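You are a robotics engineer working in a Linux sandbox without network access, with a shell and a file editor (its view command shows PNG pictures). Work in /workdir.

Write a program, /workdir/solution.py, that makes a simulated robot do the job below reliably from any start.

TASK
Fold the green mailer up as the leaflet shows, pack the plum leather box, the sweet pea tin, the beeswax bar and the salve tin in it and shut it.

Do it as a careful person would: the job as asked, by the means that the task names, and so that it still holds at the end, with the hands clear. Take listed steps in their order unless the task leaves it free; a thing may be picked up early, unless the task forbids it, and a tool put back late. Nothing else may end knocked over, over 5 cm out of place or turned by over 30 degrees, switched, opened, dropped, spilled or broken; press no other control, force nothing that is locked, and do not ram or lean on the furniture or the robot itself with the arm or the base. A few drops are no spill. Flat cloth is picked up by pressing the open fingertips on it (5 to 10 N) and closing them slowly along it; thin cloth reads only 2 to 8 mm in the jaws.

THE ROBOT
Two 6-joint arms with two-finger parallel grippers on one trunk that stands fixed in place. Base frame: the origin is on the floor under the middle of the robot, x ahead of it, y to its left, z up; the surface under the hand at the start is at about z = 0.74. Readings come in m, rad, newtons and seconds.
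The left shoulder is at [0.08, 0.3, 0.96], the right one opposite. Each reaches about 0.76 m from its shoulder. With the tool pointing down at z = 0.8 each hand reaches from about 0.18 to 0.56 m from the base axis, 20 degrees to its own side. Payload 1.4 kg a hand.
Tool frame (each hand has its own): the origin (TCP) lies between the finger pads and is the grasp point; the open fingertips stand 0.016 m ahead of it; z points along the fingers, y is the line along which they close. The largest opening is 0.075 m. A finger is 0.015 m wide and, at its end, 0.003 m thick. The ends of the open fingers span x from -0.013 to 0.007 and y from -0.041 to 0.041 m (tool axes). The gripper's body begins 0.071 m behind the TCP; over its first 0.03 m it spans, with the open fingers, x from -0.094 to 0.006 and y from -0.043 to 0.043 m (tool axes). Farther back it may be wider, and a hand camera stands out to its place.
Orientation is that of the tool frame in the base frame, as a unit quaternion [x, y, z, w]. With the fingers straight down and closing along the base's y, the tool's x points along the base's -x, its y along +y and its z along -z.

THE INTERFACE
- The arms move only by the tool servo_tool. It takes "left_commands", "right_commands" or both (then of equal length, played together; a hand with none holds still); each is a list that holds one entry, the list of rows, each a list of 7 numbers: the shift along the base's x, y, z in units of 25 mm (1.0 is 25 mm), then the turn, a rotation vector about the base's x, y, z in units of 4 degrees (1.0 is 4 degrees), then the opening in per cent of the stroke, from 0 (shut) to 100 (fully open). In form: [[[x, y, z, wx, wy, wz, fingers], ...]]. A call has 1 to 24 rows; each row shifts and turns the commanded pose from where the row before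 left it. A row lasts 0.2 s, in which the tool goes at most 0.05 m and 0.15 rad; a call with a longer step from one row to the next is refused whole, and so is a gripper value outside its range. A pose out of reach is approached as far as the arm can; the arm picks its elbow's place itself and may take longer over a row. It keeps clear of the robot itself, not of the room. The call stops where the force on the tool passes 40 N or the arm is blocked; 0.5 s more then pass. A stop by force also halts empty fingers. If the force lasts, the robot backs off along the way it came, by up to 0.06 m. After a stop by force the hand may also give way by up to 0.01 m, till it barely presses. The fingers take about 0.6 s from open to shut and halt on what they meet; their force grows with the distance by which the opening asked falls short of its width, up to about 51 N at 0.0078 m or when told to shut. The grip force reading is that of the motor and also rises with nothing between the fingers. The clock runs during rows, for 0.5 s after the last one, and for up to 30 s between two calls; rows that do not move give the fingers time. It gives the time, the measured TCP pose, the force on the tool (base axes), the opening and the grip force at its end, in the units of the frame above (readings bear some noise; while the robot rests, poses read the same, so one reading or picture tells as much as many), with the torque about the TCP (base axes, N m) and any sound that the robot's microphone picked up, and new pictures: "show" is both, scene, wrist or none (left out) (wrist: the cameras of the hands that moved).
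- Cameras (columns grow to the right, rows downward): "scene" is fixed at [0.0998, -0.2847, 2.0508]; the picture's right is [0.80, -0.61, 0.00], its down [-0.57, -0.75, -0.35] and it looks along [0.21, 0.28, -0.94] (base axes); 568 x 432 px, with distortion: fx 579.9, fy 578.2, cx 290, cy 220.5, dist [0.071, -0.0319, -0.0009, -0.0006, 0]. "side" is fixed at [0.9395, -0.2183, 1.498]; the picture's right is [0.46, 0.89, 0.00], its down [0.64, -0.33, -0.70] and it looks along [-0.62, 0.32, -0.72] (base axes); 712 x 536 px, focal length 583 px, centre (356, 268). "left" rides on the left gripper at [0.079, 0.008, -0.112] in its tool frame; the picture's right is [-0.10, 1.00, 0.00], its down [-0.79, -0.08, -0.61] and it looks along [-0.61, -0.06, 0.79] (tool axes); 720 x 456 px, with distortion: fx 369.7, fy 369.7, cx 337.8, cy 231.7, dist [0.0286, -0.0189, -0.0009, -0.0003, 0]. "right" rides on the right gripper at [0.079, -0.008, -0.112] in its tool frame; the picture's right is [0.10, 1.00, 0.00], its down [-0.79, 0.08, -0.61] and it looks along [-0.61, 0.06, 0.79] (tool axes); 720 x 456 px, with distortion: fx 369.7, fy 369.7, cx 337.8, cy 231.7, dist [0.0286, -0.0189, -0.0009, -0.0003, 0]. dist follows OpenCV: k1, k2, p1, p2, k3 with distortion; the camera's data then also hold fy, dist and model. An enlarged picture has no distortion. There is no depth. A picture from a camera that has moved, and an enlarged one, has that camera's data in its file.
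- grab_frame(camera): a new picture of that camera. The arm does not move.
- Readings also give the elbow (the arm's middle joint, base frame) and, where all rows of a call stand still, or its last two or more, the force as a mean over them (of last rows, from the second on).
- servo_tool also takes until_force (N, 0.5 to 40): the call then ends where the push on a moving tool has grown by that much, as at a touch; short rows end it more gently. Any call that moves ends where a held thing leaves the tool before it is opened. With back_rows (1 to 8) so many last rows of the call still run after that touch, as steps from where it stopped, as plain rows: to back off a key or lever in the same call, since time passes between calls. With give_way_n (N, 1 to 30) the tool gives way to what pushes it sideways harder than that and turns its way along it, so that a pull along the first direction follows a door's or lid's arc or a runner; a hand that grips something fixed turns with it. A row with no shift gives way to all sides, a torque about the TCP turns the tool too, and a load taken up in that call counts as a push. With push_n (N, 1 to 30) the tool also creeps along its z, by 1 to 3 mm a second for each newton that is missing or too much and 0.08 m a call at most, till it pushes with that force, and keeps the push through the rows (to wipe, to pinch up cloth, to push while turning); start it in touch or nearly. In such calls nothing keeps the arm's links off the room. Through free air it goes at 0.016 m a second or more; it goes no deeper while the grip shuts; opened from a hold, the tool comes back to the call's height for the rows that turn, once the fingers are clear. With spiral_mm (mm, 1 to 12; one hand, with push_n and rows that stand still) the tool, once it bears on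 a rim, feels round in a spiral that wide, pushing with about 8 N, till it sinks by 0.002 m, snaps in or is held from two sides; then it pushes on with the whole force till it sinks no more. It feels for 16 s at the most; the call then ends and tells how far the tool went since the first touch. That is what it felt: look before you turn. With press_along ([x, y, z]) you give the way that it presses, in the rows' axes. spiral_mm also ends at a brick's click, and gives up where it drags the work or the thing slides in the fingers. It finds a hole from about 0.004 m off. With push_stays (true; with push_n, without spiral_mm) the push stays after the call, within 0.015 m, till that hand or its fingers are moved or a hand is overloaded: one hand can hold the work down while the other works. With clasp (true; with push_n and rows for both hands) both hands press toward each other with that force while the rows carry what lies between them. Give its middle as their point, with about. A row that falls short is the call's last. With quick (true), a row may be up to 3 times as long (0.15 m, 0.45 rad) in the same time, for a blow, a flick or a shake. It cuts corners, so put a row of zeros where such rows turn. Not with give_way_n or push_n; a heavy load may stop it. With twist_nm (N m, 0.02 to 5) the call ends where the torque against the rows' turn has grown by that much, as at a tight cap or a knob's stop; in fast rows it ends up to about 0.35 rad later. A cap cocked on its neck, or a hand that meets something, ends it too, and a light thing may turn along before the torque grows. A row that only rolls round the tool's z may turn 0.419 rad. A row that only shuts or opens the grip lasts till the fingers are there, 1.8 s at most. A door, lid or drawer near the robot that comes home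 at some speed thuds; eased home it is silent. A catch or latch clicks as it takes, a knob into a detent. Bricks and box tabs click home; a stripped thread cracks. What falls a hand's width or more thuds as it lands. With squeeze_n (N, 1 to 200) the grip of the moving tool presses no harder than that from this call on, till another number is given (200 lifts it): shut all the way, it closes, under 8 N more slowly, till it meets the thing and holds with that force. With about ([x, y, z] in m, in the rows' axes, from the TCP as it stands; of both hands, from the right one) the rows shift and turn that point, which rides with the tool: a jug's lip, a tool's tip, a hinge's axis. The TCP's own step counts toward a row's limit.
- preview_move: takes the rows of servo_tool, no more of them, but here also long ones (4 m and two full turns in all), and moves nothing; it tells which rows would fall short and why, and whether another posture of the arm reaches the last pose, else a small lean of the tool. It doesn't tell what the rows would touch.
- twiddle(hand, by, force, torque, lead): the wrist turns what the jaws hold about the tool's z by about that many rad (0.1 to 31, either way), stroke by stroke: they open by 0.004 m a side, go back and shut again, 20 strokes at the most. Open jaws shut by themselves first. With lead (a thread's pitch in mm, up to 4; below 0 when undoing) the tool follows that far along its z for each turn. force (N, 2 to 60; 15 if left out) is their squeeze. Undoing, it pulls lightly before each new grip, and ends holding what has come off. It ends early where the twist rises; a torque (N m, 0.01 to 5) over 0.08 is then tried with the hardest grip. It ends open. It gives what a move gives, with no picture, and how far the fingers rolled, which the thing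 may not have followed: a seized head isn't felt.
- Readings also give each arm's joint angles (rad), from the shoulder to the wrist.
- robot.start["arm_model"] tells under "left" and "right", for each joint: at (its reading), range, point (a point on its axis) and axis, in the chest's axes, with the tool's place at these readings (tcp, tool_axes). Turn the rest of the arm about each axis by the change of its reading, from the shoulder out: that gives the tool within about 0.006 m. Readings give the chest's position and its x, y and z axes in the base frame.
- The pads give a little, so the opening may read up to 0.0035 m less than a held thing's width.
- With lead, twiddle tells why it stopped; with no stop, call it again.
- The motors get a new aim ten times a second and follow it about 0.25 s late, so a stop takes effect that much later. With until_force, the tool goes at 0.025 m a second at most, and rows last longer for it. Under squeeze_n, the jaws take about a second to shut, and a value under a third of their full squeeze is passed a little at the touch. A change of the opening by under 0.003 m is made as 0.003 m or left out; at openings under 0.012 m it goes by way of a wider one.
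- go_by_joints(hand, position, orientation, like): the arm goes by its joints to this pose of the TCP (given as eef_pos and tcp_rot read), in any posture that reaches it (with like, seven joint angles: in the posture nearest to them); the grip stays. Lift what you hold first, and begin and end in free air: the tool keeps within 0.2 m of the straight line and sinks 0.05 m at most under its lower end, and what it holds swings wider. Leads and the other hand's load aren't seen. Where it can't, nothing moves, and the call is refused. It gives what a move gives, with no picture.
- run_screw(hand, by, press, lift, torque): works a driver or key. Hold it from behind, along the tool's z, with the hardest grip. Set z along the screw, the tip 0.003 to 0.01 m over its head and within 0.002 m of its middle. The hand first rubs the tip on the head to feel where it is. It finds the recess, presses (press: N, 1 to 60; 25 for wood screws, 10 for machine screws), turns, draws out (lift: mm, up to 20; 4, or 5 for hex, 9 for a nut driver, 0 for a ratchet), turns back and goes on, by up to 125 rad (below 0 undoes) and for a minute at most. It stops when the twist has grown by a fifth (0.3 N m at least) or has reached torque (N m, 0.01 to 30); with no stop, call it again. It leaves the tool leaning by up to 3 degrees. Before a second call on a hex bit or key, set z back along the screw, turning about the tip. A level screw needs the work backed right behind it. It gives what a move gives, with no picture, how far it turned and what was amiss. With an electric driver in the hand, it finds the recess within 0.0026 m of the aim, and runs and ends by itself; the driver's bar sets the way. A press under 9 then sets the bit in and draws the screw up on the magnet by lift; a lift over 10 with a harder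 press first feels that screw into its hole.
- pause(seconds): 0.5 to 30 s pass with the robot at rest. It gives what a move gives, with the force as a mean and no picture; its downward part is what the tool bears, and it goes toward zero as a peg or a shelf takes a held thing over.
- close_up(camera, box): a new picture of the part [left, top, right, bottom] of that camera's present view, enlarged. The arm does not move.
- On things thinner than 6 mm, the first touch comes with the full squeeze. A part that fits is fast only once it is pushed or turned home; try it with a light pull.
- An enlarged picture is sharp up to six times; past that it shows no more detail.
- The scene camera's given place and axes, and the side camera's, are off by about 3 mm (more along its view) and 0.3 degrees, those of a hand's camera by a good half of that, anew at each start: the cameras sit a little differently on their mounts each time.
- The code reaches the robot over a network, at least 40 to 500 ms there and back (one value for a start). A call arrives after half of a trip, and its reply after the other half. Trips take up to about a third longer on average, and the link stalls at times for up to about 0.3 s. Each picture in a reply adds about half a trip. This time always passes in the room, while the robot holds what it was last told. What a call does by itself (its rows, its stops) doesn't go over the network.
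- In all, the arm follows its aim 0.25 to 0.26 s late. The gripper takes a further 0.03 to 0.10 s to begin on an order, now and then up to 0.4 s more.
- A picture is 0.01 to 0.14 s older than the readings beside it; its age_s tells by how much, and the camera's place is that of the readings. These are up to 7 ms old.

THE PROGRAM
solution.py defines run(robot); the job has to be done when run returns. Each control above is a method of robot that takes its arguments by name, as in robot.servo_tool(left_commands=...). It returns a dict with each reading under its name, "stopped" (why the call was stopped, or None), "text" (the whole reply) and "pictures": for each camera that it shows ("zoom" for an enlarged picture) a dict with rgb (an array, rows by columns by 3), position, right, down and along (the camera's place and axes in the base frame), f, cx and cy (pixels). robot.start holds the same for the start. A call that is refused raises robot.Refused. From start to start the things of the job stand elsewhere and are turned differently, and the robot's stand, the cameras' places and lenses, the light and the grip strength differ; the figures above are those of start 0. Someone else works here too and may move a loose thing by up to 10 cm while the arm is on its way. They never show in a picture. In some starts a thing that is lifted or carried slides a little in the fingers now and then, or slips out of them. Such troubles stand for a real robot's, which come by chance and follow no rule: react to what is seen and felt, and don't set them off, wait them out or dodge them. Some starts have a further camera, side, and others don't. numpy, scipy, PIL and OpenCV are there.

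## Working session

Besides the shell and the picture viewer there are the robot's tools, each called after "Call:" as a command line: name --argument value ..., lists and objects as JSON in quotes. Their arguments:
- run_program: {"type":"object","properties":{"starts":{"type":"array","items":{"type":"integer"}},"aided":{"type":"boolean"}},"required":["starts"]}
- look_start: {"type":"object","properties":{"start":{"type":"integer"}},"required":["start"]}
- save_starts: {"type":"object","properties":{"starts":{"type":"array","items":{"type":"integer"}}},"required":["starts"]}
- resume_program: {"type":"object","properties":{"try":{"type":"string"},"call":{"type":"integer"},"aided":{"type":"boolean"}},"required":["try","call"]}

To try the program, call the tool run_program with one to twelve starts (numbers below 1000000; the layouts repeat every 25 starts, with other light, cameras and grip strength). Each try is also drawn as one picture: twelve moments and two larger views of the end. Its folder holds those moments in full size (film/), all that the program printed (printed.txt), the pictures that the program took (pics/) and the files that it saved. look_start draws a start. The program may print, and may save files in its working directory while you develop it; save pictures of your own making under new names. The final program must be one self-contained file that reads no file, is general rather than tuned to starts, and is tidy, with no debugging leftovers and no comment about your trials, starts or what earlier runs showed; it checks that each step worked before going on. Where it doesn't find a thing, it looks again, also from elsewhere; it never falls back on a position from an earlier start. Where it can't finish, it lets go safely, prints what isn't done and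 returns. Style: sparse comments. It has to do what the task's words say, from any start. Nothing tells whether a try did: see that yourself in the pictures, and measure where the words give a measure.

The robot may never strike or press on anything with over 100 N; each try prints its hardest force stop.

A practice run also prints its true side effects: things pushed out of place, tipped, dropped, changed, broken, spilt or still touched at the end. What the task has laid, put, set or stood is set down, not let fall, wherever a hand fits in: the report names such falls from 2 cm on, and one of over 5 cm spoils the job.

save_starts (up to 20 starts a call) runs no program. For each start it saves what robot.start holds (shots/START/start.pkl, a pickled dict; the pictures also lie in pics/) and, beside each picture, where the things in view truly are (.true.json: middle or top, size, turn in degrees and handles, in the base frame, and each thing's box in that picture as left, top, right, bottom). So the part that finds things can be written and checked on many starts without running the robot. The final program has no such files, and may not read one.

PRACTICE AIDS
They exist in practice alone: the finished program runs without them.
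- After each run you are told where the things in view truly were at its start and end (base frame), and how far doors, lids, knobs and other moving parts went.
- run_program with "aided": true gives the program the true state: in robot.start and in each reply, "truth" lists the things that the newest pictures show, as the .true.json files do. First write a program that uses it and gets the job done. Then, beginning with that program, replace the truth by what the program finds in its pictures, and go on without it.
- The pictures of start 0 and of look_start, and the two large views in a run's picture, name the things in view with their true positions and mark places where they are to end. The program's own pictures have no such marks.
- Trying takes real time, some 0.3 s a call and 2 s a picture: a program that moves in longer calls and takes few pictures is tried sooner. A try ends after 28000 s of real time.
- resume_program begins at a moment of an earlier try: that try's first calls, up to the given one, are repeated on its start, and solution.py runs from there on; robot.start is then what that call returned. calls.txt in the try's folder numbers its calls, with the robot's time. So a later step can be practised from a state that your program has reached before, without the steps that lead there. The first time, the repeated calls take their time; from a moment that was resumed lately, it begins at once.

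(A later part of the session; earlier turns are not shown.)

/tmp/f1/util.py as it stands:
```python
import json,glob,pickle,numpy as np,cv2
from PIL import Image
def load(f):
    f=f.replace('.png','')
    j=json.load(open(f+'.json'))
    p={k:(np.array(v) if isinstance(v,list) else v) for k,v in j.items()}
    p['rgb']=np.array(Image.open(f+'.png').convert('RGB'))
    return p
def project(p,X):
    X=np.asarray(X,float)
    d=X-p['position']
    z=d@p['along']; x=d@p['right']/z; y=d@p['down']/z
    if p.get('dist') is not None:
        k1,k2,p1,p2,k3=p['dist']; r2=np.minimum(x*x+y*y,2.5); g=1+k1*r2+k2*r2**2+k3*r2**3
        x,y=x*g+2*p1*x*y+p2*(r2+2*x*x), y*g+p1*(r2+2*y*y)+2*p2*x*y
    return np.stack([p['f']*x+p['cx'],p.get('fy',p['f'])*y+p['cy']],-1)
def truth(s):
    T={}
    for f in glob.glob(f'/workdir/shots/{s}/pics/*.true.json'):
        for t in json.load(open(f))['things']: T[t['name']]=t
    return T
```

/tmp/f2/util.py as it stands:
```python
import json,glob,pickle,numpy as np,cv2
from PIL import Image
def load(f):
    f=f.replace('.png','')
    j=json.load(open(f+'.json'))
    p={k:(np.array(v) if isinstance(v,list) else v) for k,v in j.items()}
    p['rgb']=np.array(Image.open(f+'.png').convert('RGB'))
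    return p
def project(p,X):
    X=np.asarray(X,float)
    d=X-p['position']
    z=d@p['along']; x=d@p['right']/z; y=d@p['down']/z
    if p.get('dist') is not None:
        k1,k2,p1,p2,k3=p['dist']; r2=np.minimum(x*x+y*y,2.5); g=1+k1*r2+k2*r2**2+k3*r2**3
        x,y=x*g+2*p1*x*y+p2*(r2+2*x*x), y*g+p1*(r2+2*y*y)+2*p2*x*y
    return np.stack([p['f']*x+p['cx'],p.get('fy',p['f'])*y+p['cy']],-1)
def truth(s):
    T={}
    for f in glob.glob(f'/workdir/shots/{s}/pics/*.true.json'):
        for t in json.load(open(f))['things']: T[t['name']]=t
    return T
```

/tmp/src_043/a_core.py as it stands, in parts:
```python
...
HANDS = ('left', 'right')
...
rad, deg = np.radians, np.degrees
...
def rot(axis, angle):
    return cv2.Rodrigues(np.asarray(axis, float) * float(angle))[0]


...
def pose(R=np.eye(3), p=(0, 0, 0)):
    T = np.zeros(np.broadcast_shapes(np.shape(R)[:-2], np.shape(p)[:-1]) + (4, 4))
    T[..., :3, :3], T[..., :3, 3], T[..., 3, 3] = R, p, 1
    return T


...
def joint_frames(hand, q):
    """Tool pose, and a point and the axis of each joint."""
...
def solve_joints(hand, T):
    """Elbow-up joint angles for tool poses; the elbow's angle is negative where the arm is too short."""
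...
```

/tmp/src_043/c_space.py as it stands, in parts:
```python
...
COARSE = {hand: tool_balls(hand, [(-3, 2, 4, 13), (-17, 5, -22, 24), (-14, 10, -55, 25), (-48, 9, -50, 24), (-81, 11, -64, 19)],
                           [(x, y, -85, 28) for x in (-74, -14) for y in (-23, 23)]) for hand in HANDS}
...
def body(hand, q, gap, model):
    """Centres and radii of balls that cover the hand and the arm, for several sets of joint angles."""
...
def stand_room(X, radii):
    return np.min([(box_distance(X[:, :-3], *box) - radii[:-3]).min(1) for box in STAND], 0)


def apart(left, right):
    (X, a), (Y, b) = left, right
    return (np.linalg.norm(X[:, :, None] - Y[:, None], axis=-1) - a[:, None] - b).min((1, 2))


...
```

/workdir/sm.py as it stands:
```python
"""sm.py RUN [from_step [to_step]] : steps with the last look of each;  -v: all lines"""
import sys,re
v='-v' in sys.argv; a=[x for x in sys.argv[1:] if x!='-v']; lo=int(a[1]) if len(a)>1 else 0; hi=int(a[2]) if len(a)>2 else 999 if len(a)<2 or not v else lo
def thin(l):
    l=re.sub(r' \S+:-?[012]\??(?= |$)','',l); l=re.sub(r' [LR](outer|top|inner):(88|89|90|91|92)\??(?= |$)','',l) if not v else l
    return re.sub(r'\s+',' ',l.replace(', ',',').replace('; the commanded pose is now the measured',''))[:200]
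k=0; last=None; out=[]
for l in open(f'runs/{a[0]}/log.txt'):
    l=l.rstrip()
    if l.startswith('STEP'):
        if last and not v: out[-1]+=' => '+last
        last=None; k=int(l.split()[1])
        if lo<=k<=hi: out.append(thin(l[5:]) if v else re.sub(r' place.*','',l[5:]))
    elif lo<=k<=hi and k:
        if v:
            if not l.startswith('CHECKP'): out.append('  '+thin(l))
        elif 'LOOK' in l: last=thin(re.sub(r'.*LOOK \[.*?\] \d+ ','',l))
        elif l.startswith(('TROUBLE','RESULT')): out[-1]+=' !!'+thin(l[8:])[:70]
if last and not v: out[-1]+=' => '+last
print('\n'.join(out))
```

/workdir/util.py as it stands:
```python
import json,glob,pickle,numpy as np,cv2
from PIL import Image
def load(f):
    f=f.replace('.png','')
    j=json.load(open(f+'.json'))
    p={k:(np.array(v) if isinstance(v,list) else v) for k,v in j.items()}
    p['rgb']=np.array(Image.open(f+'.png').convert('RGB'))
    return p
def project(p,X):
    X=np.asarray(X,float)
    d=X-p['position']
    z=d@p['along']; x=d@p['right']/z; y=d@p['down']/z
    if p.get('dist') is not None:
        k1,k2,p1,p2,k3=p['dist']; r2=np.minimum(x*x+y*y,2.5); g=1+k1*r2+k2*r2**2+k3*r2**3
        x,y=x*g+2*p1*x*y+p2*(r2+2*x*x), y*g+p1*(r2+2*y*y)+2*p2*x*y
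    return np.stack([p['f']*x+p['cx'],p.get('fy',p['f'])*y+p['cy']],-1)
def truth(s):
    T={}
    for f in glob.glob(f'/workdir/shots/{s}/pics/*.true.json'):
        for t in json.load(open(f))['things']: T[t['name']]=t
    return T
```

```bash
cd /workdir; grep -h -i "out of reach" runs/043_*/log.txt | grep -v TROUBLE | cut -c1-330; python3 sm.py 043_start114 20; echo; python3 sm.py 043_start119 20; echo;  python3 sm.py 043_start102 20
```

```text
437 748s r [-23, 52, 126] e[3, -9, 9] F[-1, 3, 4] g44  ['right hand out of reach, approached as far as the arm can: row 4 (row 4: the arm would meet the other arm; short by 0.004 m and 0.017 rad)']
439 749s l [74, 51, -2] e[-26, 0, -31] F[0, 1, 17] g4  ['left hand out of reach, approached as far as the arm can: row 1 (row 1: the arm would meet the other arm; short by 0.022 m and 0.07 rad)']
    raise Stopped(f"a hand was held up ({reply['stopped'] or 'out of reach'})")
<run_path>.Stopped: a hand was held up (out of reach)
441 753s l [75, 53, -2] e[171, -233, -184] F[0, 2, 18] g4 r [-8, 57, 131] e[-111, 128, 108] F[0, 2, 3] g44  ['left hand out of reach, approached as far as the arm can: row 1 (row 1: the arm would meet the other arm; short by 0.017 m and 0.052 rad)', 'right hand out of reach, approached as far as the arm can: row 1 (row 1: the ar
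444 755s l [74, 45, 12] e[-14, -22, -23] F[-1, -2, 19] g38  ['left hand out of reach, approached as far as the arm can: row 1 (row 1: the arm would meet the other arm; short by 0.027 m and 0.017 rad)', 'the left forearm leant on something, up to 6 N']
    raise Stopped(f"a hand was held up ({reply['stopped'] or 'out of reach'})")
<run_path>.Stopped: a hand was held up (out of reach)
490 924s r [83, -82, 61] e[6, 6, 17] F[-3, -1, 4] g6  ["right hand out of reach, approached as far as the arm can: row 2 (row 2: the arm can't take that pose from this posture; short by 0.008 m and 0.017 ra"]
    raise Stopped(f"a hand was held up ({reply['stopped'] or 'out of reach'})")
<run_path>.Stopped: a hand was held up (out of reach)
394 677s l [-51, 183, 215] e[48, -47, 40] F[-2, 1, -2] g40  ['left hand out of reach, approached as far as the arm can: row 6 (row 6: joint 4 at its end (1 is at the shoulder); short by 0.01 m and 0.035 rad)', 'stops so far: 1']
360 684s l [-36, 187, 212] e[41, -58, 38] F[-1, 0, -3] g40  ['left hand out of reach, approached as far as the arm can: row 7 (row 7: joint 4 at its end (1 is at the shoulder); short by 0.011 m and 0.035 rad)', 'stops so far: 1']
548 943s l [-62, -40, 64] e[0, 1, -95] F[-3, 4, 1] g70  ['left hand out of reach, approached as far as the arm can: row 3 (row 3: the arm would meet the other arm; short by 0.028 m and 0.052 rad)']
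469 837s r [-52, 56, 72] e[4, 0, -87] F[-3, -3, 0] g70  ['right hand out of reach, approached as far as the arm can: row 3 (row 3: the arm would meet the other arm; short by 0.019 m and 0.035 rad)']
494 892s l [-64, -40, 131] e[8, 0, 9] F[-1, -1, 1] g53  ['left hand out of reach, approached as far as the arm can: row 2 (row 2: the arm would meet the other arm; short by 0.007 m and 0.017 rad)']
534 979s r [-90, 50, 72] e[-4, -6, -81] F[-2, -1, 2] g70  ['right hand out of reach, approached as far as the arm can: row 3 (row 3: the arm would meet the other arm; short by 0.003 m and 0.0 rad)']
315 548s l [20, 96, 21] e[7, -4, 6] F[0, 3, 22] g20  ["left hand out of reach, approached as far as the arm can: row 11 (row 11: the arm would meet the robot's body; short by 0.005 m and 0.017 rad)"]
484 789s r [-26, 36, 124] e[10, -13, 4] F[0, 4, 2] g41  ['right hand out of reach, approached as far as the arm can: row 2 (row 2: the arm would meet the other arm; short by 0.004 m and 0.017 rad)']
486 790s l [72, 42, -2] e[-27, 2, -31] F[0, 1, 16] g5  ['left hand out of reach, approached as far as the arm can: row 1 (row 1: the arm would meet the other arm; short by 0.021 m and 0.07 rad)']
    raise Stopped(f"a hand was held up ({reply['stopped'] or 'out of reach'})")
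<run_path>.Stopped: a hand was held up (out of reach)
20 fold the right side 1 => 476s dM [-0.9,-2.7] -0.2 Lbe:90 Lfe:90(86) Rbe:90(84) Rfe:90(88) Rwing:9? back:88?(90) front:90?
21 centre the box 1 => 489s dM [-0.7,-2.9] -0.2 Lbe:90? Lfe:90?(86) Rbe:90(84) Rfe:90 Rwing:9 back:89 front:90
22 pack item 1 of 4 1 => 516s dM [-0.9,-2.1] -0.3 Lbe:90? Lfe:90(86) Rbe:90(84) Rfe:90 Rwing:9 back:89 front:90
23 pack item 2 of 4 1 => 549s dM [0.2,-2.8] -0.3 Lbe:90 Lfe:90(86) Rbe:90(84) Rfe:90 Rwing:9 back:89 front:90
24 pack item 3 of 4 1
25 pack item 3 of 4 2 => 604s dM [0.5,-2.4] -0.3 Lbe:90 Lfe:90(86) Rbe:90(84) Rfe:90 Rwing:9 back:89 front:90
26 pack item 4 of 4 1
27 pack item 4 of 4 2 => 657s dM [0.1,-1.8] -0.5 Lbe:90 Lfe:90(86) Rbe:90(84) Rfe:90 Rwing:9 back:89 front:90
28 check the contents 1 => 672s dM [-0.3,-2.9] -0.3 Lbe:90 Lfe:90(86) Rbe:90(83) Rfe:90 Rwing:9 back:89 front:90
29 centre the packed box 1
30 fold the tuck 1 => 714s dM [-0.6,-3.0] 0.2 Lbe:90? Lfe:90?(86) Rbe:90(84) Rfe:90 Rwing:9 back:89 front:90 lid:-7?(-1) tuck:50
31 fold the left wing 1 => 736s dM [-0.8,-3.2] -0.2 Lbe:90 Lfe:90?(82) Lwing:90 Rbe:90(84) Rfe:90 Rwing:9 back:89? front:90 lid:-6?(-1) tuck:50?
32 fold the right wing 1 => 783s dM [-0.5,-2.5] -0.3 Lbe:90 Lfe:90 Lwing:90 Rbe:90(84) Rfe:90? Rwing:89 back:89? front:90 lid:-5?(0) tuck:50?
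33 shut the lid 1 !!Stopped('a hand was held up (out of reach)') => 840s dM [-1.2,-2.4] -0.0 Lbe:90 Lfe:90(92) Ltop:88(90) Lwing:90 Rbe:90?(84) Rfe:90? Rwing:89?(94) back:91(94) front:91(100) lid:85(1) tuck:60(49)
34 shut the lid 2 !!Stopped('a hand was held up (out of reach)') => 897s dM [-9.5,-3.0] -0.1 Lbe:90?(111) Lfe:90?(92) Ltop:88?(90) Lwing:90?(93) Rbe:90(87) Rfe:90(94) Rwing:89(85) back:91(114) front:91(76) lid:54(22) tuck:60(79)
35 shut the lid 3 !!Stopped('a hand was held up (out of reach)') => 982s dM [-0.7,-2.6] 0.3 Lbe:90(111) Lfe:90 Ltop:88(90) Lwing:90(94) Rbe:90?(87) Rfe:90?(97) Rwing:89?(81) back:91 front:91(55) lid:81 tuck:60
36 press the lid home 1

20 pack item 4 of 4 1
21 pack item 4 of 4 2 => 558s dM [-0.2,1.5] -0.3 Lbe:90(86) Lfe:90 Linner:93(90) Ltop:86(90) Rbe:90?(81) Rfe:90(86) back:89 front:89
22 check the contents 1 => 572s dM [-1.3,1.7] -0.1 Lbe:90(86) Lfe:90 Linner:93(90) Ltop:86(90) Rbe:90?(82) Rfe:90(86) back:89 front:89
23 centre the packed box 1 => 596s dM [-1.4,2.1] 0.3 Lbe:90(86) Lfe:90(88) Linner:93(90) Ltop:87(90) Rbe:90?(82) Rfe:90?(86) back:89 front:89
24 fold the tuck 1 => 635s dM [-1.7,1.8] -0.3 Lbe:90?(86) Lfe:90?(88) Linner:93?(90) Ltop:86?(90) Rbe:90(82) Rfe:90(87) back:89 front:89 lid:-5?(1) tuck:49
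25 fold the left wing 1 => 656s dM [-2.2,1.6] 0.5 Lbe:90(86) Lfe:90?(88) Linner:93?(90) Ltop:86(90) Lwing:89 Rbe:90(80) Rfe:90(87) back:89? front:89 lid:-4?(-2) tuck:49?
26 fold the right wing 1 => 699s dM [-2.0,2.1] 0.3 Lbe:90(86) Lfe:90 Linner:94(90) Ltop:87(90) Lwing:89 Rbe:90(81) Rfe:90?(87) Rwing:90 back:89? front:90 lid:-7(-1) tuck:49
27 shut the lid 1 => 764s dM [-1.2,1.2] 0.0 Lbe:90?(86) Lfe:90(88) Linner:93(90) Ltop:86(90) Lwing:89 Rbe:90(85) Rfe:90(87) Rwing:90 back:91 front:91 lid:53 tuck:58
28 shut the lid 2 !!Stopped('a hand was held up (out of reach)') !!in recover r => 781s dM [-2.3,1.9] -0.2 Lbe:90(86) Lfe:90(88) Linner:93(90) Ltop:86(90) Lwing:89 Rbe:90(85) Rfe:90?(87) Rwing:90? back:91 front:91 lid:52 tuck:58
29 shut the lid 3 !!Failure('there is no clear way for the hands') => 823s dM [-5.1,-2.2] 0.2 tilt4 Lbe:90(86) Lfe:90(88) Linner:93(90) Ltop:86(90) Lwing:89 Rbe:90?(86) Rfe:90?(87) Rwing:90?(82) back:89 front:91(95) lid:44(41) tuck:116(101)
30 shut the lid 4 !!Failure('there is no clear way for the hands') => 844s dM [-5.2,-1.6] -0.3 tilt4 Lbe:90(86) Lfe:90(88) Linner:93(90) Ltop:86(90) Lwing:89 Rbe:90?(78) Rfe:90?(87) Rwing:90?(79) back:89 front:91(94) lid:45(42) tuck:115(121)
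31 shut the lid 5 !!Failure('there is no clear way for the hands') !!hut the lid => 872s dM [-1.9,1.0] 0.4 Lbe:90(86) Lfe:90(88) Linner:93(90) Ltop:86(90) Lwing:89 Rbe:90?(81) Rfe:90?(87) Rwing:90? back:89 front:91 lid:37(36) tuck:99(123)

20 pack item 2 of 4 1 => 505s dM [-3.3,-1.5] -0.2 Lbe:90(83) Lfe:90(87) Rbe:90(87) Rfe:90(87) back:89 front:89(88)
21 pack item 3 of 4 1 => 535s dM [-2.6,-0.2] -0.2 Lbe:90(83) Lfe:90(87) Rbe:90(87) Rfe:90(87) back:89 front:89
22 pack item 4 of 4 1 !!Failure('the sweet pea tin has moved') => 552s dM [-0.5,-1.8] 0.0 Lbe:90(83) Lfe:90(87) Rbe:90(87) Rfe:90(87) back:89 front:89
23 pack item 4 of 4 2 => 569s dM [-1.0,-1.9] 0.0 Lbe:90(83) Lfe:90(87) Rbe:90?(87) Rfe:90(87) back:89 front:89
24 check the contents 1 => 583s dM [-0.5,-1.6] 0.0 Lbe:90(83) Lfe:90(87) Rbe:90?(87) Rfe:90(87) back:89 front:89
25 centre the packed box 1 => 607s dM [-1.2,-1.5] 0.4 Lbe:90(84) Lfe:90(88) Rbe:90?(87) Rfe:90?(87) back:89 front:89
26 fold the tuck 1 => 646s dM [-0.6,-1.4] -0.0 Lbe:90?(85) Lfe:90?(87) Rbe:90(87) Rfe:90(87) back:89 front:89 lid:-5?(1) tuck:49
27 fold the left wing 1 => 666s dM [-0.6,-1.9] -0.0 Lbe:90(85) Lfe:90?(87) Lwing:90 Rbe:90(87) Rfe:90(87) back:89? front:89 lid:-6?(-1) tuck:49?
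28 fold the right wing 1 => 708s dM [-1.0,-1.7] 0.0 Lbe:90(85) Lfe:90(88) Lwing:90 Rbe:90(87) Rfe:90?(87) Rwing:90 back:89? front:89 lid:-7(-1) tuck:49
29 shut the lid 1 !!Stopped('a hand was held up (out of reach)') !!in recover r => 738s dM [-1.3,0.4] -0.0 Lbe:90(85) Lfe:90(88) Lwing:90 Rbe:90(87) Rfe:90?(87) Rwing:90? back:89 front:89(88) tuck:49
30 shut the lid 2 !!Stopped('a hand was held up (out of reach)') !!in recover ~~~~^^^^^^^^^
31 shut the lid 3 !!Failure('the mailer has moved') => 806s dM [39.3,82.3] -90.2 tilt83 Lbe:90(85) Lfe:90?(88) Lwing:90(94) Rbe:90?(87) Rfe:90?(87) Rwing:90(82) back:90(102) front:90(92) lid:20(1) tuck:172(-15)
32 fold the tuck 2 !!NoPlan('no hand can get at the side wall') => 806s dM [39.3,82.5] -90.4 tilt83 Lbe:90(85) Lfe:90?(88) Lwing:90(94) Rbe:90?(87) Rfe:90?(87) Rwing:90(81) back:90(103) front:90(92) lid:20(-0) tuck:172(-17)
33 shift the mailer 1 !!NoPlan('no hand can get at the side wall') => 806s dM [39.4,82.6] -90.5 tilt84 Lbe:90(85) Lfe:90?(88) Lwing:90(94) Rbe:90?(87) Rfe:90?(87) Rwing:90(81) back:90(102) front:90(93) lid:20(1) tuck:172(-16)
34 shift the mailer 2 !!NoPlan('no hand can get at the side wall') => 806s dM [36.0,74.2] -97.2 tilt84 Lbe:90(85) Lfe:90?(88) Lwing:90(94) Rbe:90?(87) Rfe:90?(80) Rwing:90(78) back:90(100) front:90(77) lid:20(-0) tuck:172(-16)
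35 shift the mailer 3 !!Failure('there is no clear way for the hands') => 862s dM [24.8,81.9] -90.9 tilt83 Lbe:90(85) Lfe:90?(88) Lwing:90(94) Rbe:90?(103) Rfe:90(82) Rwing:90(23) back:90?(112) front:90(76) lid:20(-3) tuck:172(-14)
36 fold the tuck 3 !!Failure('there is no clear way for the hands') => 894s dM [18.3,81.9] -89.7 tilt83 Lbe:90?(85) Lfe:90?(88) Lwing:90(94) Rbe:90?(107) Rfe:90(83) Rwing:90(6) back:90?(120) front:90(74) lid:20(-5) tuck:172(-12)
37 fold the tuck 4 !!Failure('there is no clear way for the hands') !!in recover ~~~~^^^^^^^^^
38 fold the tuck 5 !!Failure('the mailer has moved') => 935s dM [-39.1,39.4] -87.0 Lbe:90(85) Lfe:90?(88) Lwing:89(94) Rbe:90(107) Rfe:90?(85) Rwing:90(12) back:90(132) front:90?(68) lid:2(13) tuck:105(42)
39 fold the right wing 2 !!Stopped('a hand was held up (stopped in row 18 (left hand): the force  !!old the right wing => 970s dM [-20.5,24.7] -89.3 Lbe:90?(85) Lfe:90(86) Lwing:89?(94) Rbe:90(107) Rfe:90(85) Rwing:90?(12) back:90?(136) front:91(65) lid:2?(15) tuck:105?(40)
```

```bash
cd /workdir; f(){ python3 sm.py $1 $2 $3 -v | sed -E 's/ [LR](be|fe|inner|outer|top):[^ ]+//g' | cut -c1-170; }; f 043_start112 33 34; echo; f 043_start114 33 33; echo; f 043_start119 27 27
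```

```text
33 shut the lid 1 place [ 0.408 -0.007 0.219] left side
  484 838s l [-3,105,40] e[-3,0,-3] F[-2,0,4] g9
  485 839s l [-3,105,39] e[-3,0,-3] F[0,1,3] g33
  486 841s l [0,105,92] e[0,0,0] F[-1,-1,-3] g33
   backstop left 0 (60,50,4)
   backstop right 0 (60,50,4)
  487 848s l [83,150,131] e[-13,89,102] F[-7,-2,1] g6 r [-65,-216,143] e[35,72,-32] F[5,0,0] g40
  488 850s l [91,59,24] e[-5,-1,-5] F[-1,0,3] g6 r [-99,-295,171] e[0,-2,-3] F[5,1,0] g40
   LOOK [72,65] 489 850s dM [-3.1,-1.5] 0.0 Lwing:91 Rwing:91 back:89 front:89 lid:-1(0) tuck:50?
  490 852s l [78,50,7] e[-4,0,-6] F[8,1,-3] g6
  491 854s l [79,50,10] e[-3,0,-2] F[0,0,-3] g6
  492 855s l [83,50,13] e[1,0,0] F[0,0,-2] g6
  493 857s l [74,49,8] e[0,-1,3] F[-3,1,17] g5
   shut right 15 1 (0,30,10,-1) [70,70,64,55,54,56,49,44,41,46,70,70,70]
   shut right 25 0 (-35,30,10,-1) [70,70,64,54,53,56,49,44,41,46,70,70,70]
   shut right 35 0 (-35,20,10,-1) [73,73,65,53,53,56,49,44,41,46,70,70,70]
  494 863s r [68,40,268] e[-1,0,-8] F[2,1,3] g70
   LOOK [50,37] 495 863s dM [-3.4,0.3] -0.0 Lwing:91 Rwing:91? back:89 front:89 lid:-1(0) tuck
  496 865s r [78,38,246] e[0,-2,-6] F[-2,0,1] g70
  497 870s r [-29,36,136] e[0,-4,1] F[4,5,4] g57
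   MID 498 870s dM [-2.4,0.3] -0.0 Lwing:91 Rwing:91? back:91(88) front:90 lid:48(0) tuck:78(
   force right [ 2.7 0.9 -3.1] ff [ 2.5 0. -1.6]
  499 873s r [-28,36,131] e[0,-5,3] F[0,3,4] g49
   lead [ 0.2 4.5 -2.5]
   MID 500 873s dM [-2.4,0.3] -0.0 Lwing:91 Rwing:91? back:91(88) front:90 lid:49(0) tuck:96(
   force right [ 4.6 0.9 -3. ] ff [ 4.2 0. -1.6]
  501 874s r [-24,36,125] e[2,-9,3] F[0,4,3] g45
   lead [-1.3 8.4 -3.1]
   MID 502 874s dM [-2.4,0.3] -0.0 Lwing:91 Rwing:91? back:90(88) front:90 lid:52(0) tuck:115
   force right [ 5.5 1.6 -3.7] ff [ 5. 0. -1.6]
  503 877s r [-12,41,125] e[12,-7,6] F[1,4,2] g40
   lead [-11. 7.5 -5.7]
   MID 504 877s dM [-3.4,1.3] -0.0 Lwing:91 Rwing:91? back:90(88) front:90 lid:42(0) tuck:130
   force right [ 3.8 1.5 -3. ] ff [ 5.3 0. -1.6]
  505 880s r [-20,44,106] e[22,-4,18] F[3,4,3] g46
   lead [-20. 3.9 -16.4]
   MID 506 880s dM [-3.4,1.3] -0.0 Lwing:91 Rwing:91? back:90(88) front:90 lid:50(0) tuck:130
   force right [ 1.7 1.3 -4.6] ff [ 4.8 0. -1.6]
  507 882s r [-50,42,72] e[5,1,3] F[-4,-5,3] g70
   MID 508 882s dM [-4.4,1.3] -0.0 Lwing:91 Rwing:91? back:91(88) front:90 lid:84(0) tuck:69(
   force right [-0.3 0.5 -5.1] ff [ 0. 0. -2.5]
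  509 884s r [-50,42,72] e[5,1,3] F[-4,-4,4] g70
  510 886s r [-49,43,71] e[6,2,2] F[-1,0,12] g70
   MID 511 886s dM [-4.4,1.3] -0.0 Lwing:91 Rwing:91? back:91(88) front:91(89) lid:86(0) tuck
  512 890s r [-55,38,160] e[1,-3,1] F[-2,-1,-3] g70
   MID 513 890s dM [-5.4,1.3] -0.0 Lwing:91 Rwing:91? back:91(88) front:91(89) lid:53(0) tuck
   LOOK [321,266] 517 890s dM [-3.8,-1.4] -0.7 Lwing:91 Rwing:91? back:91 front:91 lid:53 tuck:59
  518 897s l [97,49,26] e[-4,2,-4] F[-8,-1,4] g6
  519 902s l [-97,308,173] e[-5,2,-1] F[4,0,0] g40 r [-104,-296,170] e[-5,-2,-4] F[4,2,0] g40
   LOOK [475,437] 523 902s dM [-3.5,-1.4] -0.2 Lwing:91 Rwing:91 back:91 front:91 lid:52 tuck:59
34 shut the lid 2 place [ 0.403 -0.006 1.187] None None
   backstop left 0 (60,40,1)
   backstop right 0 (60,40,1)
  524 911s r [92,-52,26] e[-3,-2,-4] F[-3,0,2] g7
   LOOK [32,20] 525 911s dM [-2.7,-1.6] -0.1 Lwing:91? Rwing:91 back:91(93) front:91 lid:52 tuck:59?
  526 913s r [78,-43,10] e[-3,-3,-3] F[6,0,-3] g7
  527 914s r [78,-41,13] e[-4,-1,0] F[7,-1,-2] g7
  528 915s r [79,-41,11] e[-3,-1,-1] F[6,-1,-2] g7
  529 918s r [74,-40,7] e[0,0,2] F[-4,-3,17] g6
   shut left 15 0 (-35,0,10,1) [56,56,56,49,44,41,46,70,70,70]
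   shut left 25 0 (-35,0,10,1) [56,56,56,49,44,41,46,70,70,70]
   shut left 35 0 (-35,0,10,1) [56,56,56,49,44,41,46,70,70,70]
  530 922s l [-61,-40,165] e[-3,0,-2] F[-5,6,-2] g56
   LOOK [50,47] 531 922s dM [-3.0,-2.1] -0.0 Lwing:91? Rwing:91 back:91 front:91 lid:52 tuck:59(61)
  532 924s l [-48,-39,142] e[0,2,-2] F[-1,-1,2] g56
  533 926s l [-30,-37,133] e[5,4,-2] F[-6,4,0] g56
   MID 534 926s dM [-2.0,-2.2] -0.0 Lwing:91? Rwing:91 back:90(92) front:91 lid:52 tuck:77(61)
   force left [ 1.6 -0.3 0.1] ff [ 2.5 0. -1.6]
  535 929s l [-29,-37,126] e[5,4,-3] F[2,-5,2] g48
   lead [-4.4 -3.7 2.4]
   MID 536 929s dM [-2.0,-2.2] -0.0 Lwing:91? Rwing:91 back:89(92) front:91 lid:55(51) tuck:101(61)
   force left [ 2.6 -0.2 -0.5] ff [ 4.2 -0. -1.6]
  537 931s l [-29,-37,126] e[7,7,-1] F[1,-4,2] g45
   lead [-6.5 -6.8 1. ]
   MID 538 931s dM [-2.0,-2.2] -0.0 Lwing:91? Rwing:91 back:89(92) front:91 lid:56(51) tuck:108(61)
   force left [ 3. -0.5 -1. ] ff [ 5. 0. -1.6]
  539 932s l [-30,-37,122] e[6,11,-1] F[1,-4,3] g42
   lead [ -5.9 -10.3 0.6]
   MID 540 932s dM [-2.0,-2.2] -0.0 Lwing:91? Rwing:91 back:89(92) front:91 lid:57(51) tuck:112(61)
   force left [ 3.4 -0.9 -1.1] ff [ 5.3 0. -1.6]
  541 935s l [-37,-40,94] e[7,10,0] F[-1,1,4] g45
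   lead [ -6.7 -10.1 -0.2]
   MID 542 935s dM [-2.0,-2.2] 1.0 Lwing:91? Rwing:91 back:89(92) front:91 lid:69(51) tuck:112(61)
   force left [ 2.8 -0.9 -0.9] ff [ 4.8 0. -1.6]
  543 938s l [-60,-40,66] e[1,1,-3] F[-4,6,1] g70
   MID 544 938s dM [-5.0,-2.1] -0.0 Lwing:91? Rwing:91 back:91 front:89(91) lid:90(51) tuck:90(61)
   force left [-0.5 -0. -1.7] ff [ 0. 0. -2.5]
  545 939s l [-61,-40,66] e[0,1,-3] F[-4,4,2] g70
  546 942s l [-59,-42,67] e[2,-1,-2] F[-1,-2,12] g70
   MID 547 942s dM [-5.0,-2.1] -0.0 Lwing:91? Rwing:91 back:91 front:89(91) lid:91(51) tuck:89(61)
  548 943s l [-62,-40,64] e[0,1,-95] F[-3,4,1] g70 ['left hand out of reach,approached as far as the arm can: row 3 (row 3: the arm would meet the other arm; short by 0.0
  TROUBLE Stopped('a hand was held up (out of reach)')
  550 945s r [100,-43,25] e[1,-2,-4] F[-7,0,2] g7
  551 947s l [-81,-30,66] e[-5,8,-12] F[4,-5,-1] g70
   LOOK [427,338] 555 947s dM [-3.7,-0.9] 0.1 Lwing:91? Rwing:91 back:91 front:89 lid:91(113) tuck:89
  RESULT None
   MID 556 947s dM [-3.7,-0.9] 0.1 Lwing:91? Rwing:91 back:91 front:89 lid:91(113) tuck:89(62)
  END 10:52:01 cpu 177

33 shut the lid 1 place [ 0.405 -0.001 0.254] left side
  442 790s l [-1,106,39] e[-1,1,-3] F[2,-3,0] g9
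  443 791s l [-1,106,39] e[-1,1,-3] F[1,-2,-2] g33
  444 793s l [0,106,90] e[0,0,-2] F[0,0,-3] g33
   backstop left 1 (60,50,1)
   backstop right 1 (60,50,1)
  445 799s l [84,147,129] e[-13,87,100] F[-6,-2,0] g6 r [-69,-224,144] e[28,69,-30] F[5,0,1] g40
  446 802s l [94,60,27] e[-2,0,-3] F[-1,0,2] g6 r [-99,-297,174] e[-2,1,0] F[4,0,0] g40
   LOOK [63,38] 447 802s dM [0.6,-2.5] -0.4 Lwing:90 Rwing:89 back:89 front:90 tuck:50?
  448 804s l [79,51,9] e[-3,1,-4] F[6,0,-3] g6
  449 805s l [81,50,11] e[-1,0,-2] F[-1,0,-3] g6
  450 807s l [73,50,6] e[-1,0,2] F[1,2,17] g5
   shut right 15 12 (-20,30,10,-1) [70,70,64,55,54,56,49,44,41,46,70,70,70]
   shut right 25 0 (-50,30,10,-1) [70,70,64,54,53,56,49,44,41,46,70,70,70]
   shut right 35 0 (-50,20,10,-1) [73,73,65,53,53,56,49,44,41,46,70,70,70]
  451 813s r [66,57,275] e[-3,2,0] F[-5,-6,-3] g70
   LOOK [46,41] 452 813s dM [-0.3,-1.9] -0.5 Lwing:90 Rwing:89? back:89 front:90 tuck:50
  453 815s r [78,54,247] e[-1,-1,-4] F[0,1,3] g70
  454 820s r [-30,54,139] e[-1,-2,5] F[1,3,2] g57
   MID 455 820s dM [-0.3,-1.9] -0.5 Lwing:90 Rwing:89? back:91(89) front:90 lid:47(0) tuck:76(49)
   force right [ 2.7 0.9 -3.9] ff [ 2.5 -0. -1.6]
  456 822s r [-28,53,135] e[1,-2,7] F[0,4,3] g50
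   lead [-0.6 2.2 -6.3]
   MID 457 822s dM [0.7,-0.9] -0.5 Lwing:90 Rwing:89? back:91(89) front:90 lid:48(0) tuck:95(49)
   force right [ 4.8 1. -4.6] ff [ 4.2 0. -1.6]
  458 824s r [-26,54,126] e[1,-4,7] F[1,4,4] g45
   lead [-0.7 3.9 -7.2]
   MID 459 824s dM [0.7,-0.9] -0.5 Lwing:90 Rwing:89? back:90(89) front:90 lid:52(0) tuck:114(49)
   force right [ 6.1 1.3 -5. ] ff [ 5. 0. -1.6]
  460 826s r [-13,57,126] e[11,-3,11] F[1,3,3] g40
   lead [-10.4 2.7 -10.9]
   MID 461 826s dM [0.7,-0.9] -0.5 Lwing:90 Rwing:89? back:90 front:90 lid:43(0) tuck:129(49)
   force right [ 5. 1.4 -4. ] ff [ 5.3 0. -1.6]
  462 829s r [-19,61,106] e[23,2,23] F[1,4,2] g45
   lead [-20. -1.9 -20. ]
   MID 463 829s dM [0.7,-0.9] -0.5 Lwing:90 Rwing:89? back:91(89) front:90 lid:51(0) tuck:132(49)
   force right [ 2.4 1.2 -4.4] ff [ 4.8 0. -1.6]
  464 832s r [-51,57,74] e[4,1,5] F[-4,-5,2] g70
   MID 465 832s dM [-2.3,-0.9] -0.5 Lwing:90 Rwing:89? back:91(89) front:90 lid:83(0) tuck:70(49)
   force right [ 0.2 0.6 -5.1] ff [ 0. 0. -2.5]
  466 834s r [-51,57,75] e[4,1,6] F[-4,-5,3] g70
  467 836s r [-50,58,72] e[5,2,3] F[-3,-2,10] g70
   MID 468 836s dM [-2.3,-0.9] -0.5 Lwing:90 Rwing:89? back:91(89) front:91(89) lid:86(0) tuck:59(49)
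  469 837s r [-52,56,72] e[4,0,-87] F[-3,-3,0] g70 ['right hand out of reach,approached as far as the arm can: row 3 (row 3: the arm would meet the other arm; short by 0.
  TROUBLE Stopped('a hand was held up (out of reach)')
  471 840s l [99,53,28] e[0,1,-2] F[-8,0,2] g6
   LOOK [324,161] 475 840s dM [-1.2,-2.4] -0.0 Lwing:90 Rwing:89?(94) back:91(94) front:91(100) lid:8

27 shut the lid 1 place [ 0.406 0.004 -2.269] left side
  432 706s l [-1,106,40] e[-1,0,-2] F[-2,-1,4] g9
  433 707s l [-1,106,40] e[-1,0,-2] F[-1,-1,1] g33
  434 709s l [-1,105,91] e[-2,-1,-1] F[0,1,-3] g33
   backstop left 1 (60,50,1)
   backstop right 1 (60,50,1)
  435 715s l [-100,278,158] e[7,-15,-17] F[0,0,-3] g40 r [100,-76,52] e[4,-16,22] F[1,-1,1] g6
  436 717s l [-110,292,175] e[-2,0,1] F[-1,-1,-2] g40 r [94,-59,27] e[-2,1,-3] F[1,-1,2] g6
   LOOK [60,52] 437 717s dM [-0.9,2.6] 0.3 Lwing:89 Rwing:90 back:89 front:90 tuck:49
  438 718s r [80,-51,10] e[-2,-1,-2] F[6,0,-3] g6
  439 719s r [80,-51,11] e[-2,-1,-2] F[-1,0,-3] g6
  440 722s r [74,-49,7] e[0,1,3] F[-1,-2,17] g5
   shut left 15 0 (0,30,0,1) [70,70,64,55,54,56,49,44,41,46,70,70,70]
   shut left 25 0 (-50,30,10,1) [70,70,64,54,53,56,49,44,41,46,70,70,70]
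   shut left 35 0 (-50,20,10,1) [73,73,65,53,53,56,49,44,41,46,70,70,70]
  441 728s l [67,-55,271] e[-2,0,-4] F[-7,6,-5] g70
   LOOK [41,29] 442 728s dM [-0.7,1.9] -0.7 Lwing:89? Rwing:90 back:89 front:90(88) tuck:49
  443 730s l [78,-53,246] e[-1,2,-6] F[-2,0,0] g70
  444 735s l [-30,-52,139] e[-1,4,4] F[4,-6,4] g55
   MID 445 735s dM [-0.7,0.9] 0.3 Lwing:89? Rwing:90 back:91(89) front:90(88) lid:48(-0) tuck
   force left [ 2.2 -0.1 -0.6] ff [ 2.5 -0. -1.6]
  446 737s l [-28,-51,136] e[1,4,8] F[0,-4,6] g49
   lead [-0.9 -4. -7. ]
   MID 447 737s dM [-0.7,0.9] 0.3 Lwing:89? Rwing:90 back:91(89) front:90(88) lid:48(-0) tuck
   force left [ 4.5 -0.8 -3.3] ff [ 4.2 -0. -1.6]
  448 738s l [-26,-51,122] e[1,8,5] F[-1,-3,5] g45
   lead [-0.7 -7.9 -4.9]
   MID 449 738s dM [-0.7,0.9] 0.3 Lwing:89? Rwing:90 back:90 front:90(88) lid:54(-0) tuck:115
   force left [ 5.1 -1.1 -2.6] ff [ 5. -0. -1.6]
  450 740s l [-13,-57,125] e[12,6,8] F[-1,-4,3] g40
   lead [-10.5 -6.4 -8.1]
   MID 451 740s dM [-0.7,0.9] 0.3 Lwing:89? Rwing:90 back:90 front:90(88) lid:43(-0) tuck:130
   force left [ 3.5 -0.9 -2.2] ff [ 5.3 -0. -1.6]
  452 742s l [-19,-61,107] e[23,1,21] F[2,-4,2] g45
   lead [-19.9 -1.7 -19.7]
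   MID 453 742s dM [-0.7,0.9] 0.3 Lwing:89? Rwing:90 back:90 front:90(88) lid:50(-0) tuck:132
   force left [ 1.3 -0.9 -3.7] ff [ 4.8 0. -1.6]
  454 746s l [-52,-56,73] e[3,0,4] F[-4,4,3] g71
   MID 455 746s dM [-3.7,0.7] -0.7 Lwing:89? Rwing:90 back:91(89) front:90(88) lid:84(-0) tuc
   force left [-0.5 0. -2.4] ff [ 0. 0. -2.5]
  456 747s l [-52,-56,73] e[3,0,4] F[-4,3,4] g71
  457 749s l [-51,-58,72] e[4,-2,3] F[-3,1,13] g71
   MID 458 749s dM [-3.7,0.7] -0.7 Lwing:89? Rwing:90 back:91(89) front:91(88) lid:86(-0) tuc
  459 752s l [-56,-53,160] e[0,3,1] F[-1,1,-3] g71
   MID 460 752s dM [-3.7,0.7] -0.7 Lwing:89? Rwing:90 back:91(89) front:91(88) lid:53(-0) tuc
   LOOK [249,188] 464 752s dM [-1.1,1.2] 0.0 Lwing:89? Rwing:90(87) back:91 front:91 lid:
  465 759s r [102,-50,30] e[0,-1,0] F[-7,0,3] g6
  466 764s l [-106,292,176] e[1,1,2] F[3,-2,1] g40 r [-77,-310,176] e[-1,-2,2] F[4,0,1] g40
   LOOK [431,366] 470 764s dM [-1.2,1.2] 0.0 Lwing:89 Rwing:90 back:91 front:91 lid:53 tuck:5
```

```bash
cd /workdir; cat > d2.py <<'E'
from dry import *
def poses_of(d):
    T=joint_frames(d['h'],d['cmd'])[0]; out=[T]
    for r in d['rows'][::-1]:
        r=np.array(r); T=pose(rot(rad(4*r[3:6]),1).T@T[:3,:3],T[:3,3]-r[:3]*.025); out.insert(0,T)
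    return np.array(out)
if __name__=='__main__':
  for run,n,row_ in (('102',437,4),('102',439,1),('112',548,3),('114',469,3),('114',494,2),('114',534,3),('119',484,2),('119',486,1),('118',315,11)):
    D=pickle.load(open(f'runs/043_start{run}/data.pkl','rb'))
    d=[d for d in D if d['n']==n][0]; h=d['h']; o=[e for e in D if e['n']<n and e['h']!=h][-1]
    P=poses_of(d); g=d['rows'][0][6]*.00075; go=o['rows'][-1][6]*.00075
    B=body(h,solve_joints(h,P),g,COARSE)
    print(run,n,h,'row',row_)
    for nm,q in (('cmd',o['cmd']),('act',o['q'])):
        X,r=body(o['h'],q,go,COARSE)
        dd=np.linalg.norm(B[0][:,:,None]-X[0][None,None],axis=-1)-B[1][:,None]-r
        k=np.unravel_index(dd[row_].argmin(),dd.shape[1:])
        print('   ',nm,(dd.min((1,2))*1000).round()[:row_+3],k,len(r))
    Xa,ra=body(h,d['before'],g,COARSE); print('    act-act',round(1000*apart((Xa,ra),body(o['h'],o['q'],go,COARSE))[0]),'stand',(stand_room(*B)*1000).round()[:row_+3])
E
python3 d2.py
```

```text
102 437 right row 4
    cmd [41. 36. 36. 33. 33.] (np.int64(22), np.int64(29)) 34
    act [30. 28. 27. 27. 28.] (np.int64(22), np.int64(28)) 34
    act-act 32 stand [189. 194. 191. 184. 181.]
102 439 left row 1
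    cmd [33. 32. 30. 27.] (np.int64(29), np.int64(22)) 34
    act [34. 33. 31. 29.] (np.int64(29), np.int64(22)) 34
    act-act 30 stand [189. 193. 198. 208.]
112 548 left row 3
    cmd [43. 33. 26. 26. 27. 28.] (np.int64(22), np.int64(28)) 34
    act [47. 51. 40. 32. 31. 31.] (np.int64(22), np.int64(28)) 34
    act-act 36 stand [ 96. 102. 109. 118. 120. 122.]
114 469 right row 3
    cmd [46. 35. 26. 26. 27. 28.] (np.int64(22), np.int64(28)) 34
    act [39. 48. 40. 32. 31. 30.] (np.int64(22), np.int64(28)) 34
    act-act 33 stand [ 97. 105. 112. 121. 123. 125.]
114 494 left row 2
    cmd [31. 27. 23. 20. 18.] (np.int64(22), np.int64(28)) 34
    act [30. 28. 27. 25. 23.] (np.int64(22), np.int64(28)) 34
    act-act 31 stand [140. 137. 130. 129. 131.]
114 534 right row 3
    cmd [35. 41. 28. 17. 15. 14.] (np.int64(22), np.int64(28)) 34
    act [ 8. 12. 12. 23. 26. 25.] (np.int64(3), np.int64(17)) 34
    act-act 26 stand [56. 62. 70. 79. 81. 83.]
119 484 right row 2
    cmd [35. 32. 30. 31.] (np.int64(22), np.int64(29)) 34
    act [31. 28. 27. 27.] (np.int64(22), np.int64(29)) 34
    act-act 30 stand [171. 172. 168. 166.]
119 486 left row 1
    cmd [31. 29. 27. 23.] (np.int64(29), np.int64(22)) 34
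    act [29. 28. 26. 24.] (np.int64(29), np.int64(22)) 34
    act-act 28 stand [194. 197. 201. 210.]
118 315 left row 11
    cmd [76. 68. 64. 63. 63. 63. 63. 64. 66. 68. 71. 75. 75. 75.] (np.int64(22), np.int64(22)) 34
    act [53. 46. 43. 44. 46. 49. 52. 56. 60. 65. 70. 77. 77. 77.] (np.int64(22), np.int64(22)) 34
    act-act 53 stand [58. 54. 53. 52. 45. 37. 30. 22. 14.  6. -2. -9. -9. -9.]
```

```bash
cd /workdir; ls -la cal*; ls runs | head -60 | tr '\n' ' '; grep -l preview_move runs/*/solution.py | head -3; grep -c preview_move runs/0[0-3]*/calls.txt | grep -v ':0'
```

```text
-rw-r--r-- 1 agent agent  40061 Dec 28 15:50 cal1.pkl
-rw-r--r-- 1 agent agent   1370 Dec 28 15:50 cal1.py
-rw-r--r-- 1 agent agent   2088 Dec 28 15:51 cal2.py
-rw-r--r-- 1 agent agent 185499 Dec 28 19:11 cal3.pkl
-rw-r--r-- 1 agent agent   1408 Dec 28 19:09 cal3.py
-rw-r--r-- 1 agent agent   2950 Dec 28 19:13 cal4.py
-rw-r--r-- 1 agent agent   1261 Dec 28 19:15 cal5.py
-rw-r--r-- 1 agent agent   1060 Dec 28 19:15 cal6.py
-rw-r--r-- 1 agent agent   1555 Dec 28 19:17 cal7.py
003_start3 004_start2 005_start2 006_start2 007_start5 008_start2 009_start2 010_start2 011_start2 012_start2 013_start2 014_start2 015_start2 016_start2 017_start2 018_start2 019_start2 020_start2 020_start3 020_start5 020_start9 021_start16 021_start2 021_start3 022_start16 022_start2 022_start3 023_start16 023_start3 023_start5 023_start8 024_start16 024_start5 025_start16 025_start5 026_start16 026_start2 026_start22 027_start16 027_start2 027_start22 028_start16 028_start2 028_start22 028_start5 029_start16 029_start2 029_start22 029_start5 030_start16 031_start2 031_start22 031_start5 032_start22 033_start22 034_start22 035_start22 036_start22 037_start22 038_start22 runs/004_start2/solution.py
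runs/011_start2/solution.py
runs/012_start2/solution.py
runs/004_start2/calls.txt:1
runs/012_start2/calls.txt:2
runs/013_start2/calls.txt:2
runs/014_start2/calls.txt:2
runs/018_start2/calls.txt:110
runs/022_start2/calls.txt:1
runs/026_start16/calls.txt:1
runs/026_start2/calls.txt:4
runs/027_start2/calls.txt:1
runs/029_start2/calls.txt:1
runs/029_start5/calls.txt:1
runs/031_start2/calls.txt:2
runs/033_start22/calls.txt:1
runs/038_start22/calls.txt:4
runs/039_start22/calls.txt:5
```

```bash
cd /workdir; ls runs/018_start2; tail -45 runs/018_start2/solution.py; head -c 1500 runs/018_start2/log.txt
```

```text
calls.txt
film.png
log.txt
prev.pkl
printed.txt
solution.py
        return a
    def peek(s, X=(0, 0, 30), size=.45, cams=('side',), adopt=False):
        for c in cams:
            a = s.truth(s.zoom(c, apply(s.M, np.array(X) / 1000), size), adopt)
        return a
class T2(X):
    def look(s, cams=()):
        if cams: s.call('grab_frame', camera=cams[0])
        s.peek((30, 0, 60), .7, adopt=True)
def guard(f):
    def run(robot):
        try: f(robot)
        except Exception:
            log(traceback.format_exc()[-1200:])
    return run
@guard
def run(robot):
    x=X(robot); rng=np.random.default_rng(3); out=[]
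    empty=Space({}); R=upright(75)
    def rnd(h,most):
        while True:
            T=by_tip(rng.permutation(upright(most))[0],np.array([rng.uniform(.27,.55),rng.uniform(-.12,.12)+SIDE[h]*.03,rng.uniform(.66,.86)]))
            if joint_room(solve_joints(h,T))>.2: return T
    def dist(A,B,g):
        X,r=body('left',solve_joints('left',A),g[0],COARSE);Y,s=body('right',solve_joints('right',B),g[1],COARSE)
        d=np.linalg.norm(X[0][:,None]-Y[0],axis=-1)-r[:,None]-s
        st=min((box_distance(Z[0,:-3],*b)-t[:-3]).min() for b in STAND for Z,t in ((X,r),(Y,s)))
        return d.min(),np.unravel_index(d.argmin(),d.shape),st
    k=0
    while k<110:
        m=rng.integers(2); g=(.075,.075)
        A,B=rnd('left',(25,75)[m]),rnd('right',(75,25)[m])
        d,_,st=dist(A,B,g)
        if not -.045<d<-.01 or st<.03: continue
        u=unit(rng.normal(0,1,3)*(1,1,.4)+(0,.6,0))
        ts=np.linspace(.11,0,23)
        P=[shifted(A,t*u) for t in ts]
        if dist(P[0],B,g)[0]<.04 or min(joint_room(solve_joints('left',T)) for T in P)<.1 or min(dist(T,B,g)[2] for T in P)<.03: continue
        a,b=x.arms['left'],x.arms['right'];s0=a.sent,b.sent
        L=sum((a.rows_to(T,g[0],1) for T in P),[]);Rr=sum((b.rows_to(B,g[1],1) for T in P),[]);a.sent,b.sent=s0
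        try: t=robot.preview_move(left_commands=[L],right_commands=[Rr])['text']
        except robot.Refused as e: t='REF '+str(e)
        out.append((P,B,g,t));k+=1
        if k<6: log(t)
    pickle.dump(out,open('prev.pkl','wb'))
left hand would fall short: row 19, 20, 21, 22, 23 (row 19: the arm would meet the other arm; short by 0.003 m and 0.0 rad; another posture of the arm reaches the last pose)
every row is in reach
left hand would fall short: row 23 (row 23: the arm would meet the other arm; short by 0.006 m and 0.0 rad; no clear posture reaches the last pose from here; it does with the tool turned by [0.0, -0.262, -0.017] rad about the base axes)
left hand would fall short: row 5, 6, 7, 8, 9, 10, 11, 12, 13, 14, 15, 16, 17, 18, 19, 20, 21, 22, 23 (row 5: the arm would meet the other arm; short by 0.008 m and 0.0 rad; no clear posture reaches the last pose from here)
every row is in reach
```

```bash
cd /workdir; sed -n '/def draw/,$p' dev.py | head -60; ls runs/043_start112/film; python3 - <<'E'
from dry import *
D=pickle.load(open('runs/043_start112/data.pkl','rb'))
for h in HANDS:
    d=[d for d in D if d['n']<=547 and d['h']==h][-1]
    X,r=body(h,d['q'],.07,COARSE); print(h,deg(d['q']).round()); print((np.c_[X[0],r][[0,14,16,17,22,23,24,26,28,29,30,33]]*1000).round())
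E
```

```text
def draw(panels,hands,centre,az=-35,el=30,size=.6,boxes=(),W=480,text=''):
    """orthographic sketch; hands: list of (hand,T,gap)"""
    f=np.array([np.cos(rad(el))*np.cos(rad(az)),np.cos(rad(el))*np.sin(rad(az)),-np.sin(rad(el))]);r=unit(np.cross(f,EZ));d=np.cross(f,r)
    P=lambda X:np.round(np.c_[(X-centre)@r,(X-centre)@d]*W/size+(W/2,W*.45)).astype(np.int32)
    im=np.full((W*3//4,W,3),235,np.uint8);items=[]
    for n,T in panels.items():
        X=apply(T,np.c_[PANELS[n].rings[0],np.zeros(len(PANELS[n].rings[0]))]);items.append(((X.mean(0)-centre)@f+(1 if X[:,2].max()<.745 else 0),'p',X,abs(T[:3,2]@unit([.3,.5,.8]))))
    for T,h in list(boxes)+STAND[:1]:
        C=apply(T,np.array([[a,b,c] for a in(-1,1) for b in(-1,1) for c in(-1,1)])*h);items.append((-9,'b',C,0))
    for h,T,g in hands:
        X,rr=body(h,solve_joints(h,T),g,FINE)
        for x,a in zip(X[0],rr): items.append(((x-centre)@f,'s',x[None],(a,h)))
    for _,k,X,e in sorted(items,key=lambda i:-i[0]):
        if k=='p': cv2.fillPoly(im,[P(X)],(40,int(110+90*e),60));cv2.polylines(im,[P(X)],True,(0,60,0),1)
        elif k=='b':
            U=P(X)
            for i in range(8):
                for j in (1,2,4):
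                    if not i&j: cv2.line(im,tuple(U[i]),tuple(U[i|j]),(120,120,120),1)
        else:
            cv2.circle(im,tuple(P(X)[0]),max(1,int(e[0]*W/size)),(200,120,110) if e[1]=='left' else (110,130,210),-1);cv2.circle(im,tuple(P(X)[0]),max(1,int(e[0]*W/size)),(60,60,60),1)
    cv2.putText(im,text,(4,14),0,.45,(0,0,0))
    return im
def overlay(v,poses,marks=True):
    im=np.clip(255*(v.rgb/255)**.75,0,255).astype(np.uint8).copy()
    im[v.hidden>0,2]=170
    for name,p in PANELS.items():
        X=apply(poses[name],np.c_[p.rings[0],np.full(len(p.rings[0]),CARD*(apply(inv(poses[name]),v.T[:3,3])[2]>0))])
        if v.depth(X).min()>.01 and not marks: cv2.polylines(im,[np.round(v.project(X)*16).astype(np.int32)],True,(255,255,0),1,cv2.LINE_AA,4)
    if marks:
      for name,sp,uv,n in v.edges(poses,PANELS):
        if not len(sp): continue
        off=v.green_ends(uv,n,np.full(len(uv),4.))
        for u,o in zip(uv,off): cv2.circle(im,tuple(np.round(u).astype(int)),1,(255,255,0) if abs(o)<2 else (255,0,0),-1)
    return im
def start_views(s):
    st=pickle.load(open(f'/workdir/shots/{s}/start.pkl','rb'))
    J={h:np.delete(st[h+'_joint angles'],2) for h in HANDS}
    return {c:View(c,p,J) for c,p in st['pictures'].items()}
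def hide(b,v,gaps=(.075,.075)):
    b.aim(v)
    v.hide([(lambda X,r:(X[0],r))(*body(h,v.joints[h]+b[h+' joints'],g,FINE)) for h,g in zip(HANDS,gaps)],STAND[:1])
00_0s.png
01_39s.png
02_76s.png
03_115s.png
04_148s.png
05_191s.png
06_311s.png
07_388s.png
08_481s.png
09_601s.png
10_822s.png
11_955s.png
left [ 53.  43.  81.  47.  86. -39.]
[[ 379.  -49.  822.   13.]
 [ 335.  -67.  944.   32.]
 [ 332.  -57.  998.   42.]
 [ 347.   66.  928.   20.]
 [ 370. -107. 1005.   41.]
 [ 329.  -53. 1031.   42.]
 [ 325.  -48. 1067.   41.]
 [ 280.   11. 1117.   35.]
 [ 232.   74. 1170.   52.]
 [ 207.  108. 1161.   52.]
 [ 181.  141. 1153.   46.]
 [  99.  248. 1008.   38.]]
right [13. 67. 74. 25. 35. 18.]
[[ 479.  -34.  773.   13.]
 [ 527. -151.  807.   32.]
 [ 530. -197.  838.   42.]
 [ 393. -168.  808.   20.]
 [ 589. -181.  850.   41.]
 [ 521. -196.  872.   42.]
 [ 513. -198.  908.   41.]
 [ 459. -210.  977.   35.]
 [ 400. -223. 1052.   52.]
 [ 359. -233. 1056.   52.]
 [ 317. -242. 1061.   46.]
 [ 139. -282.  985.   38.]]
```

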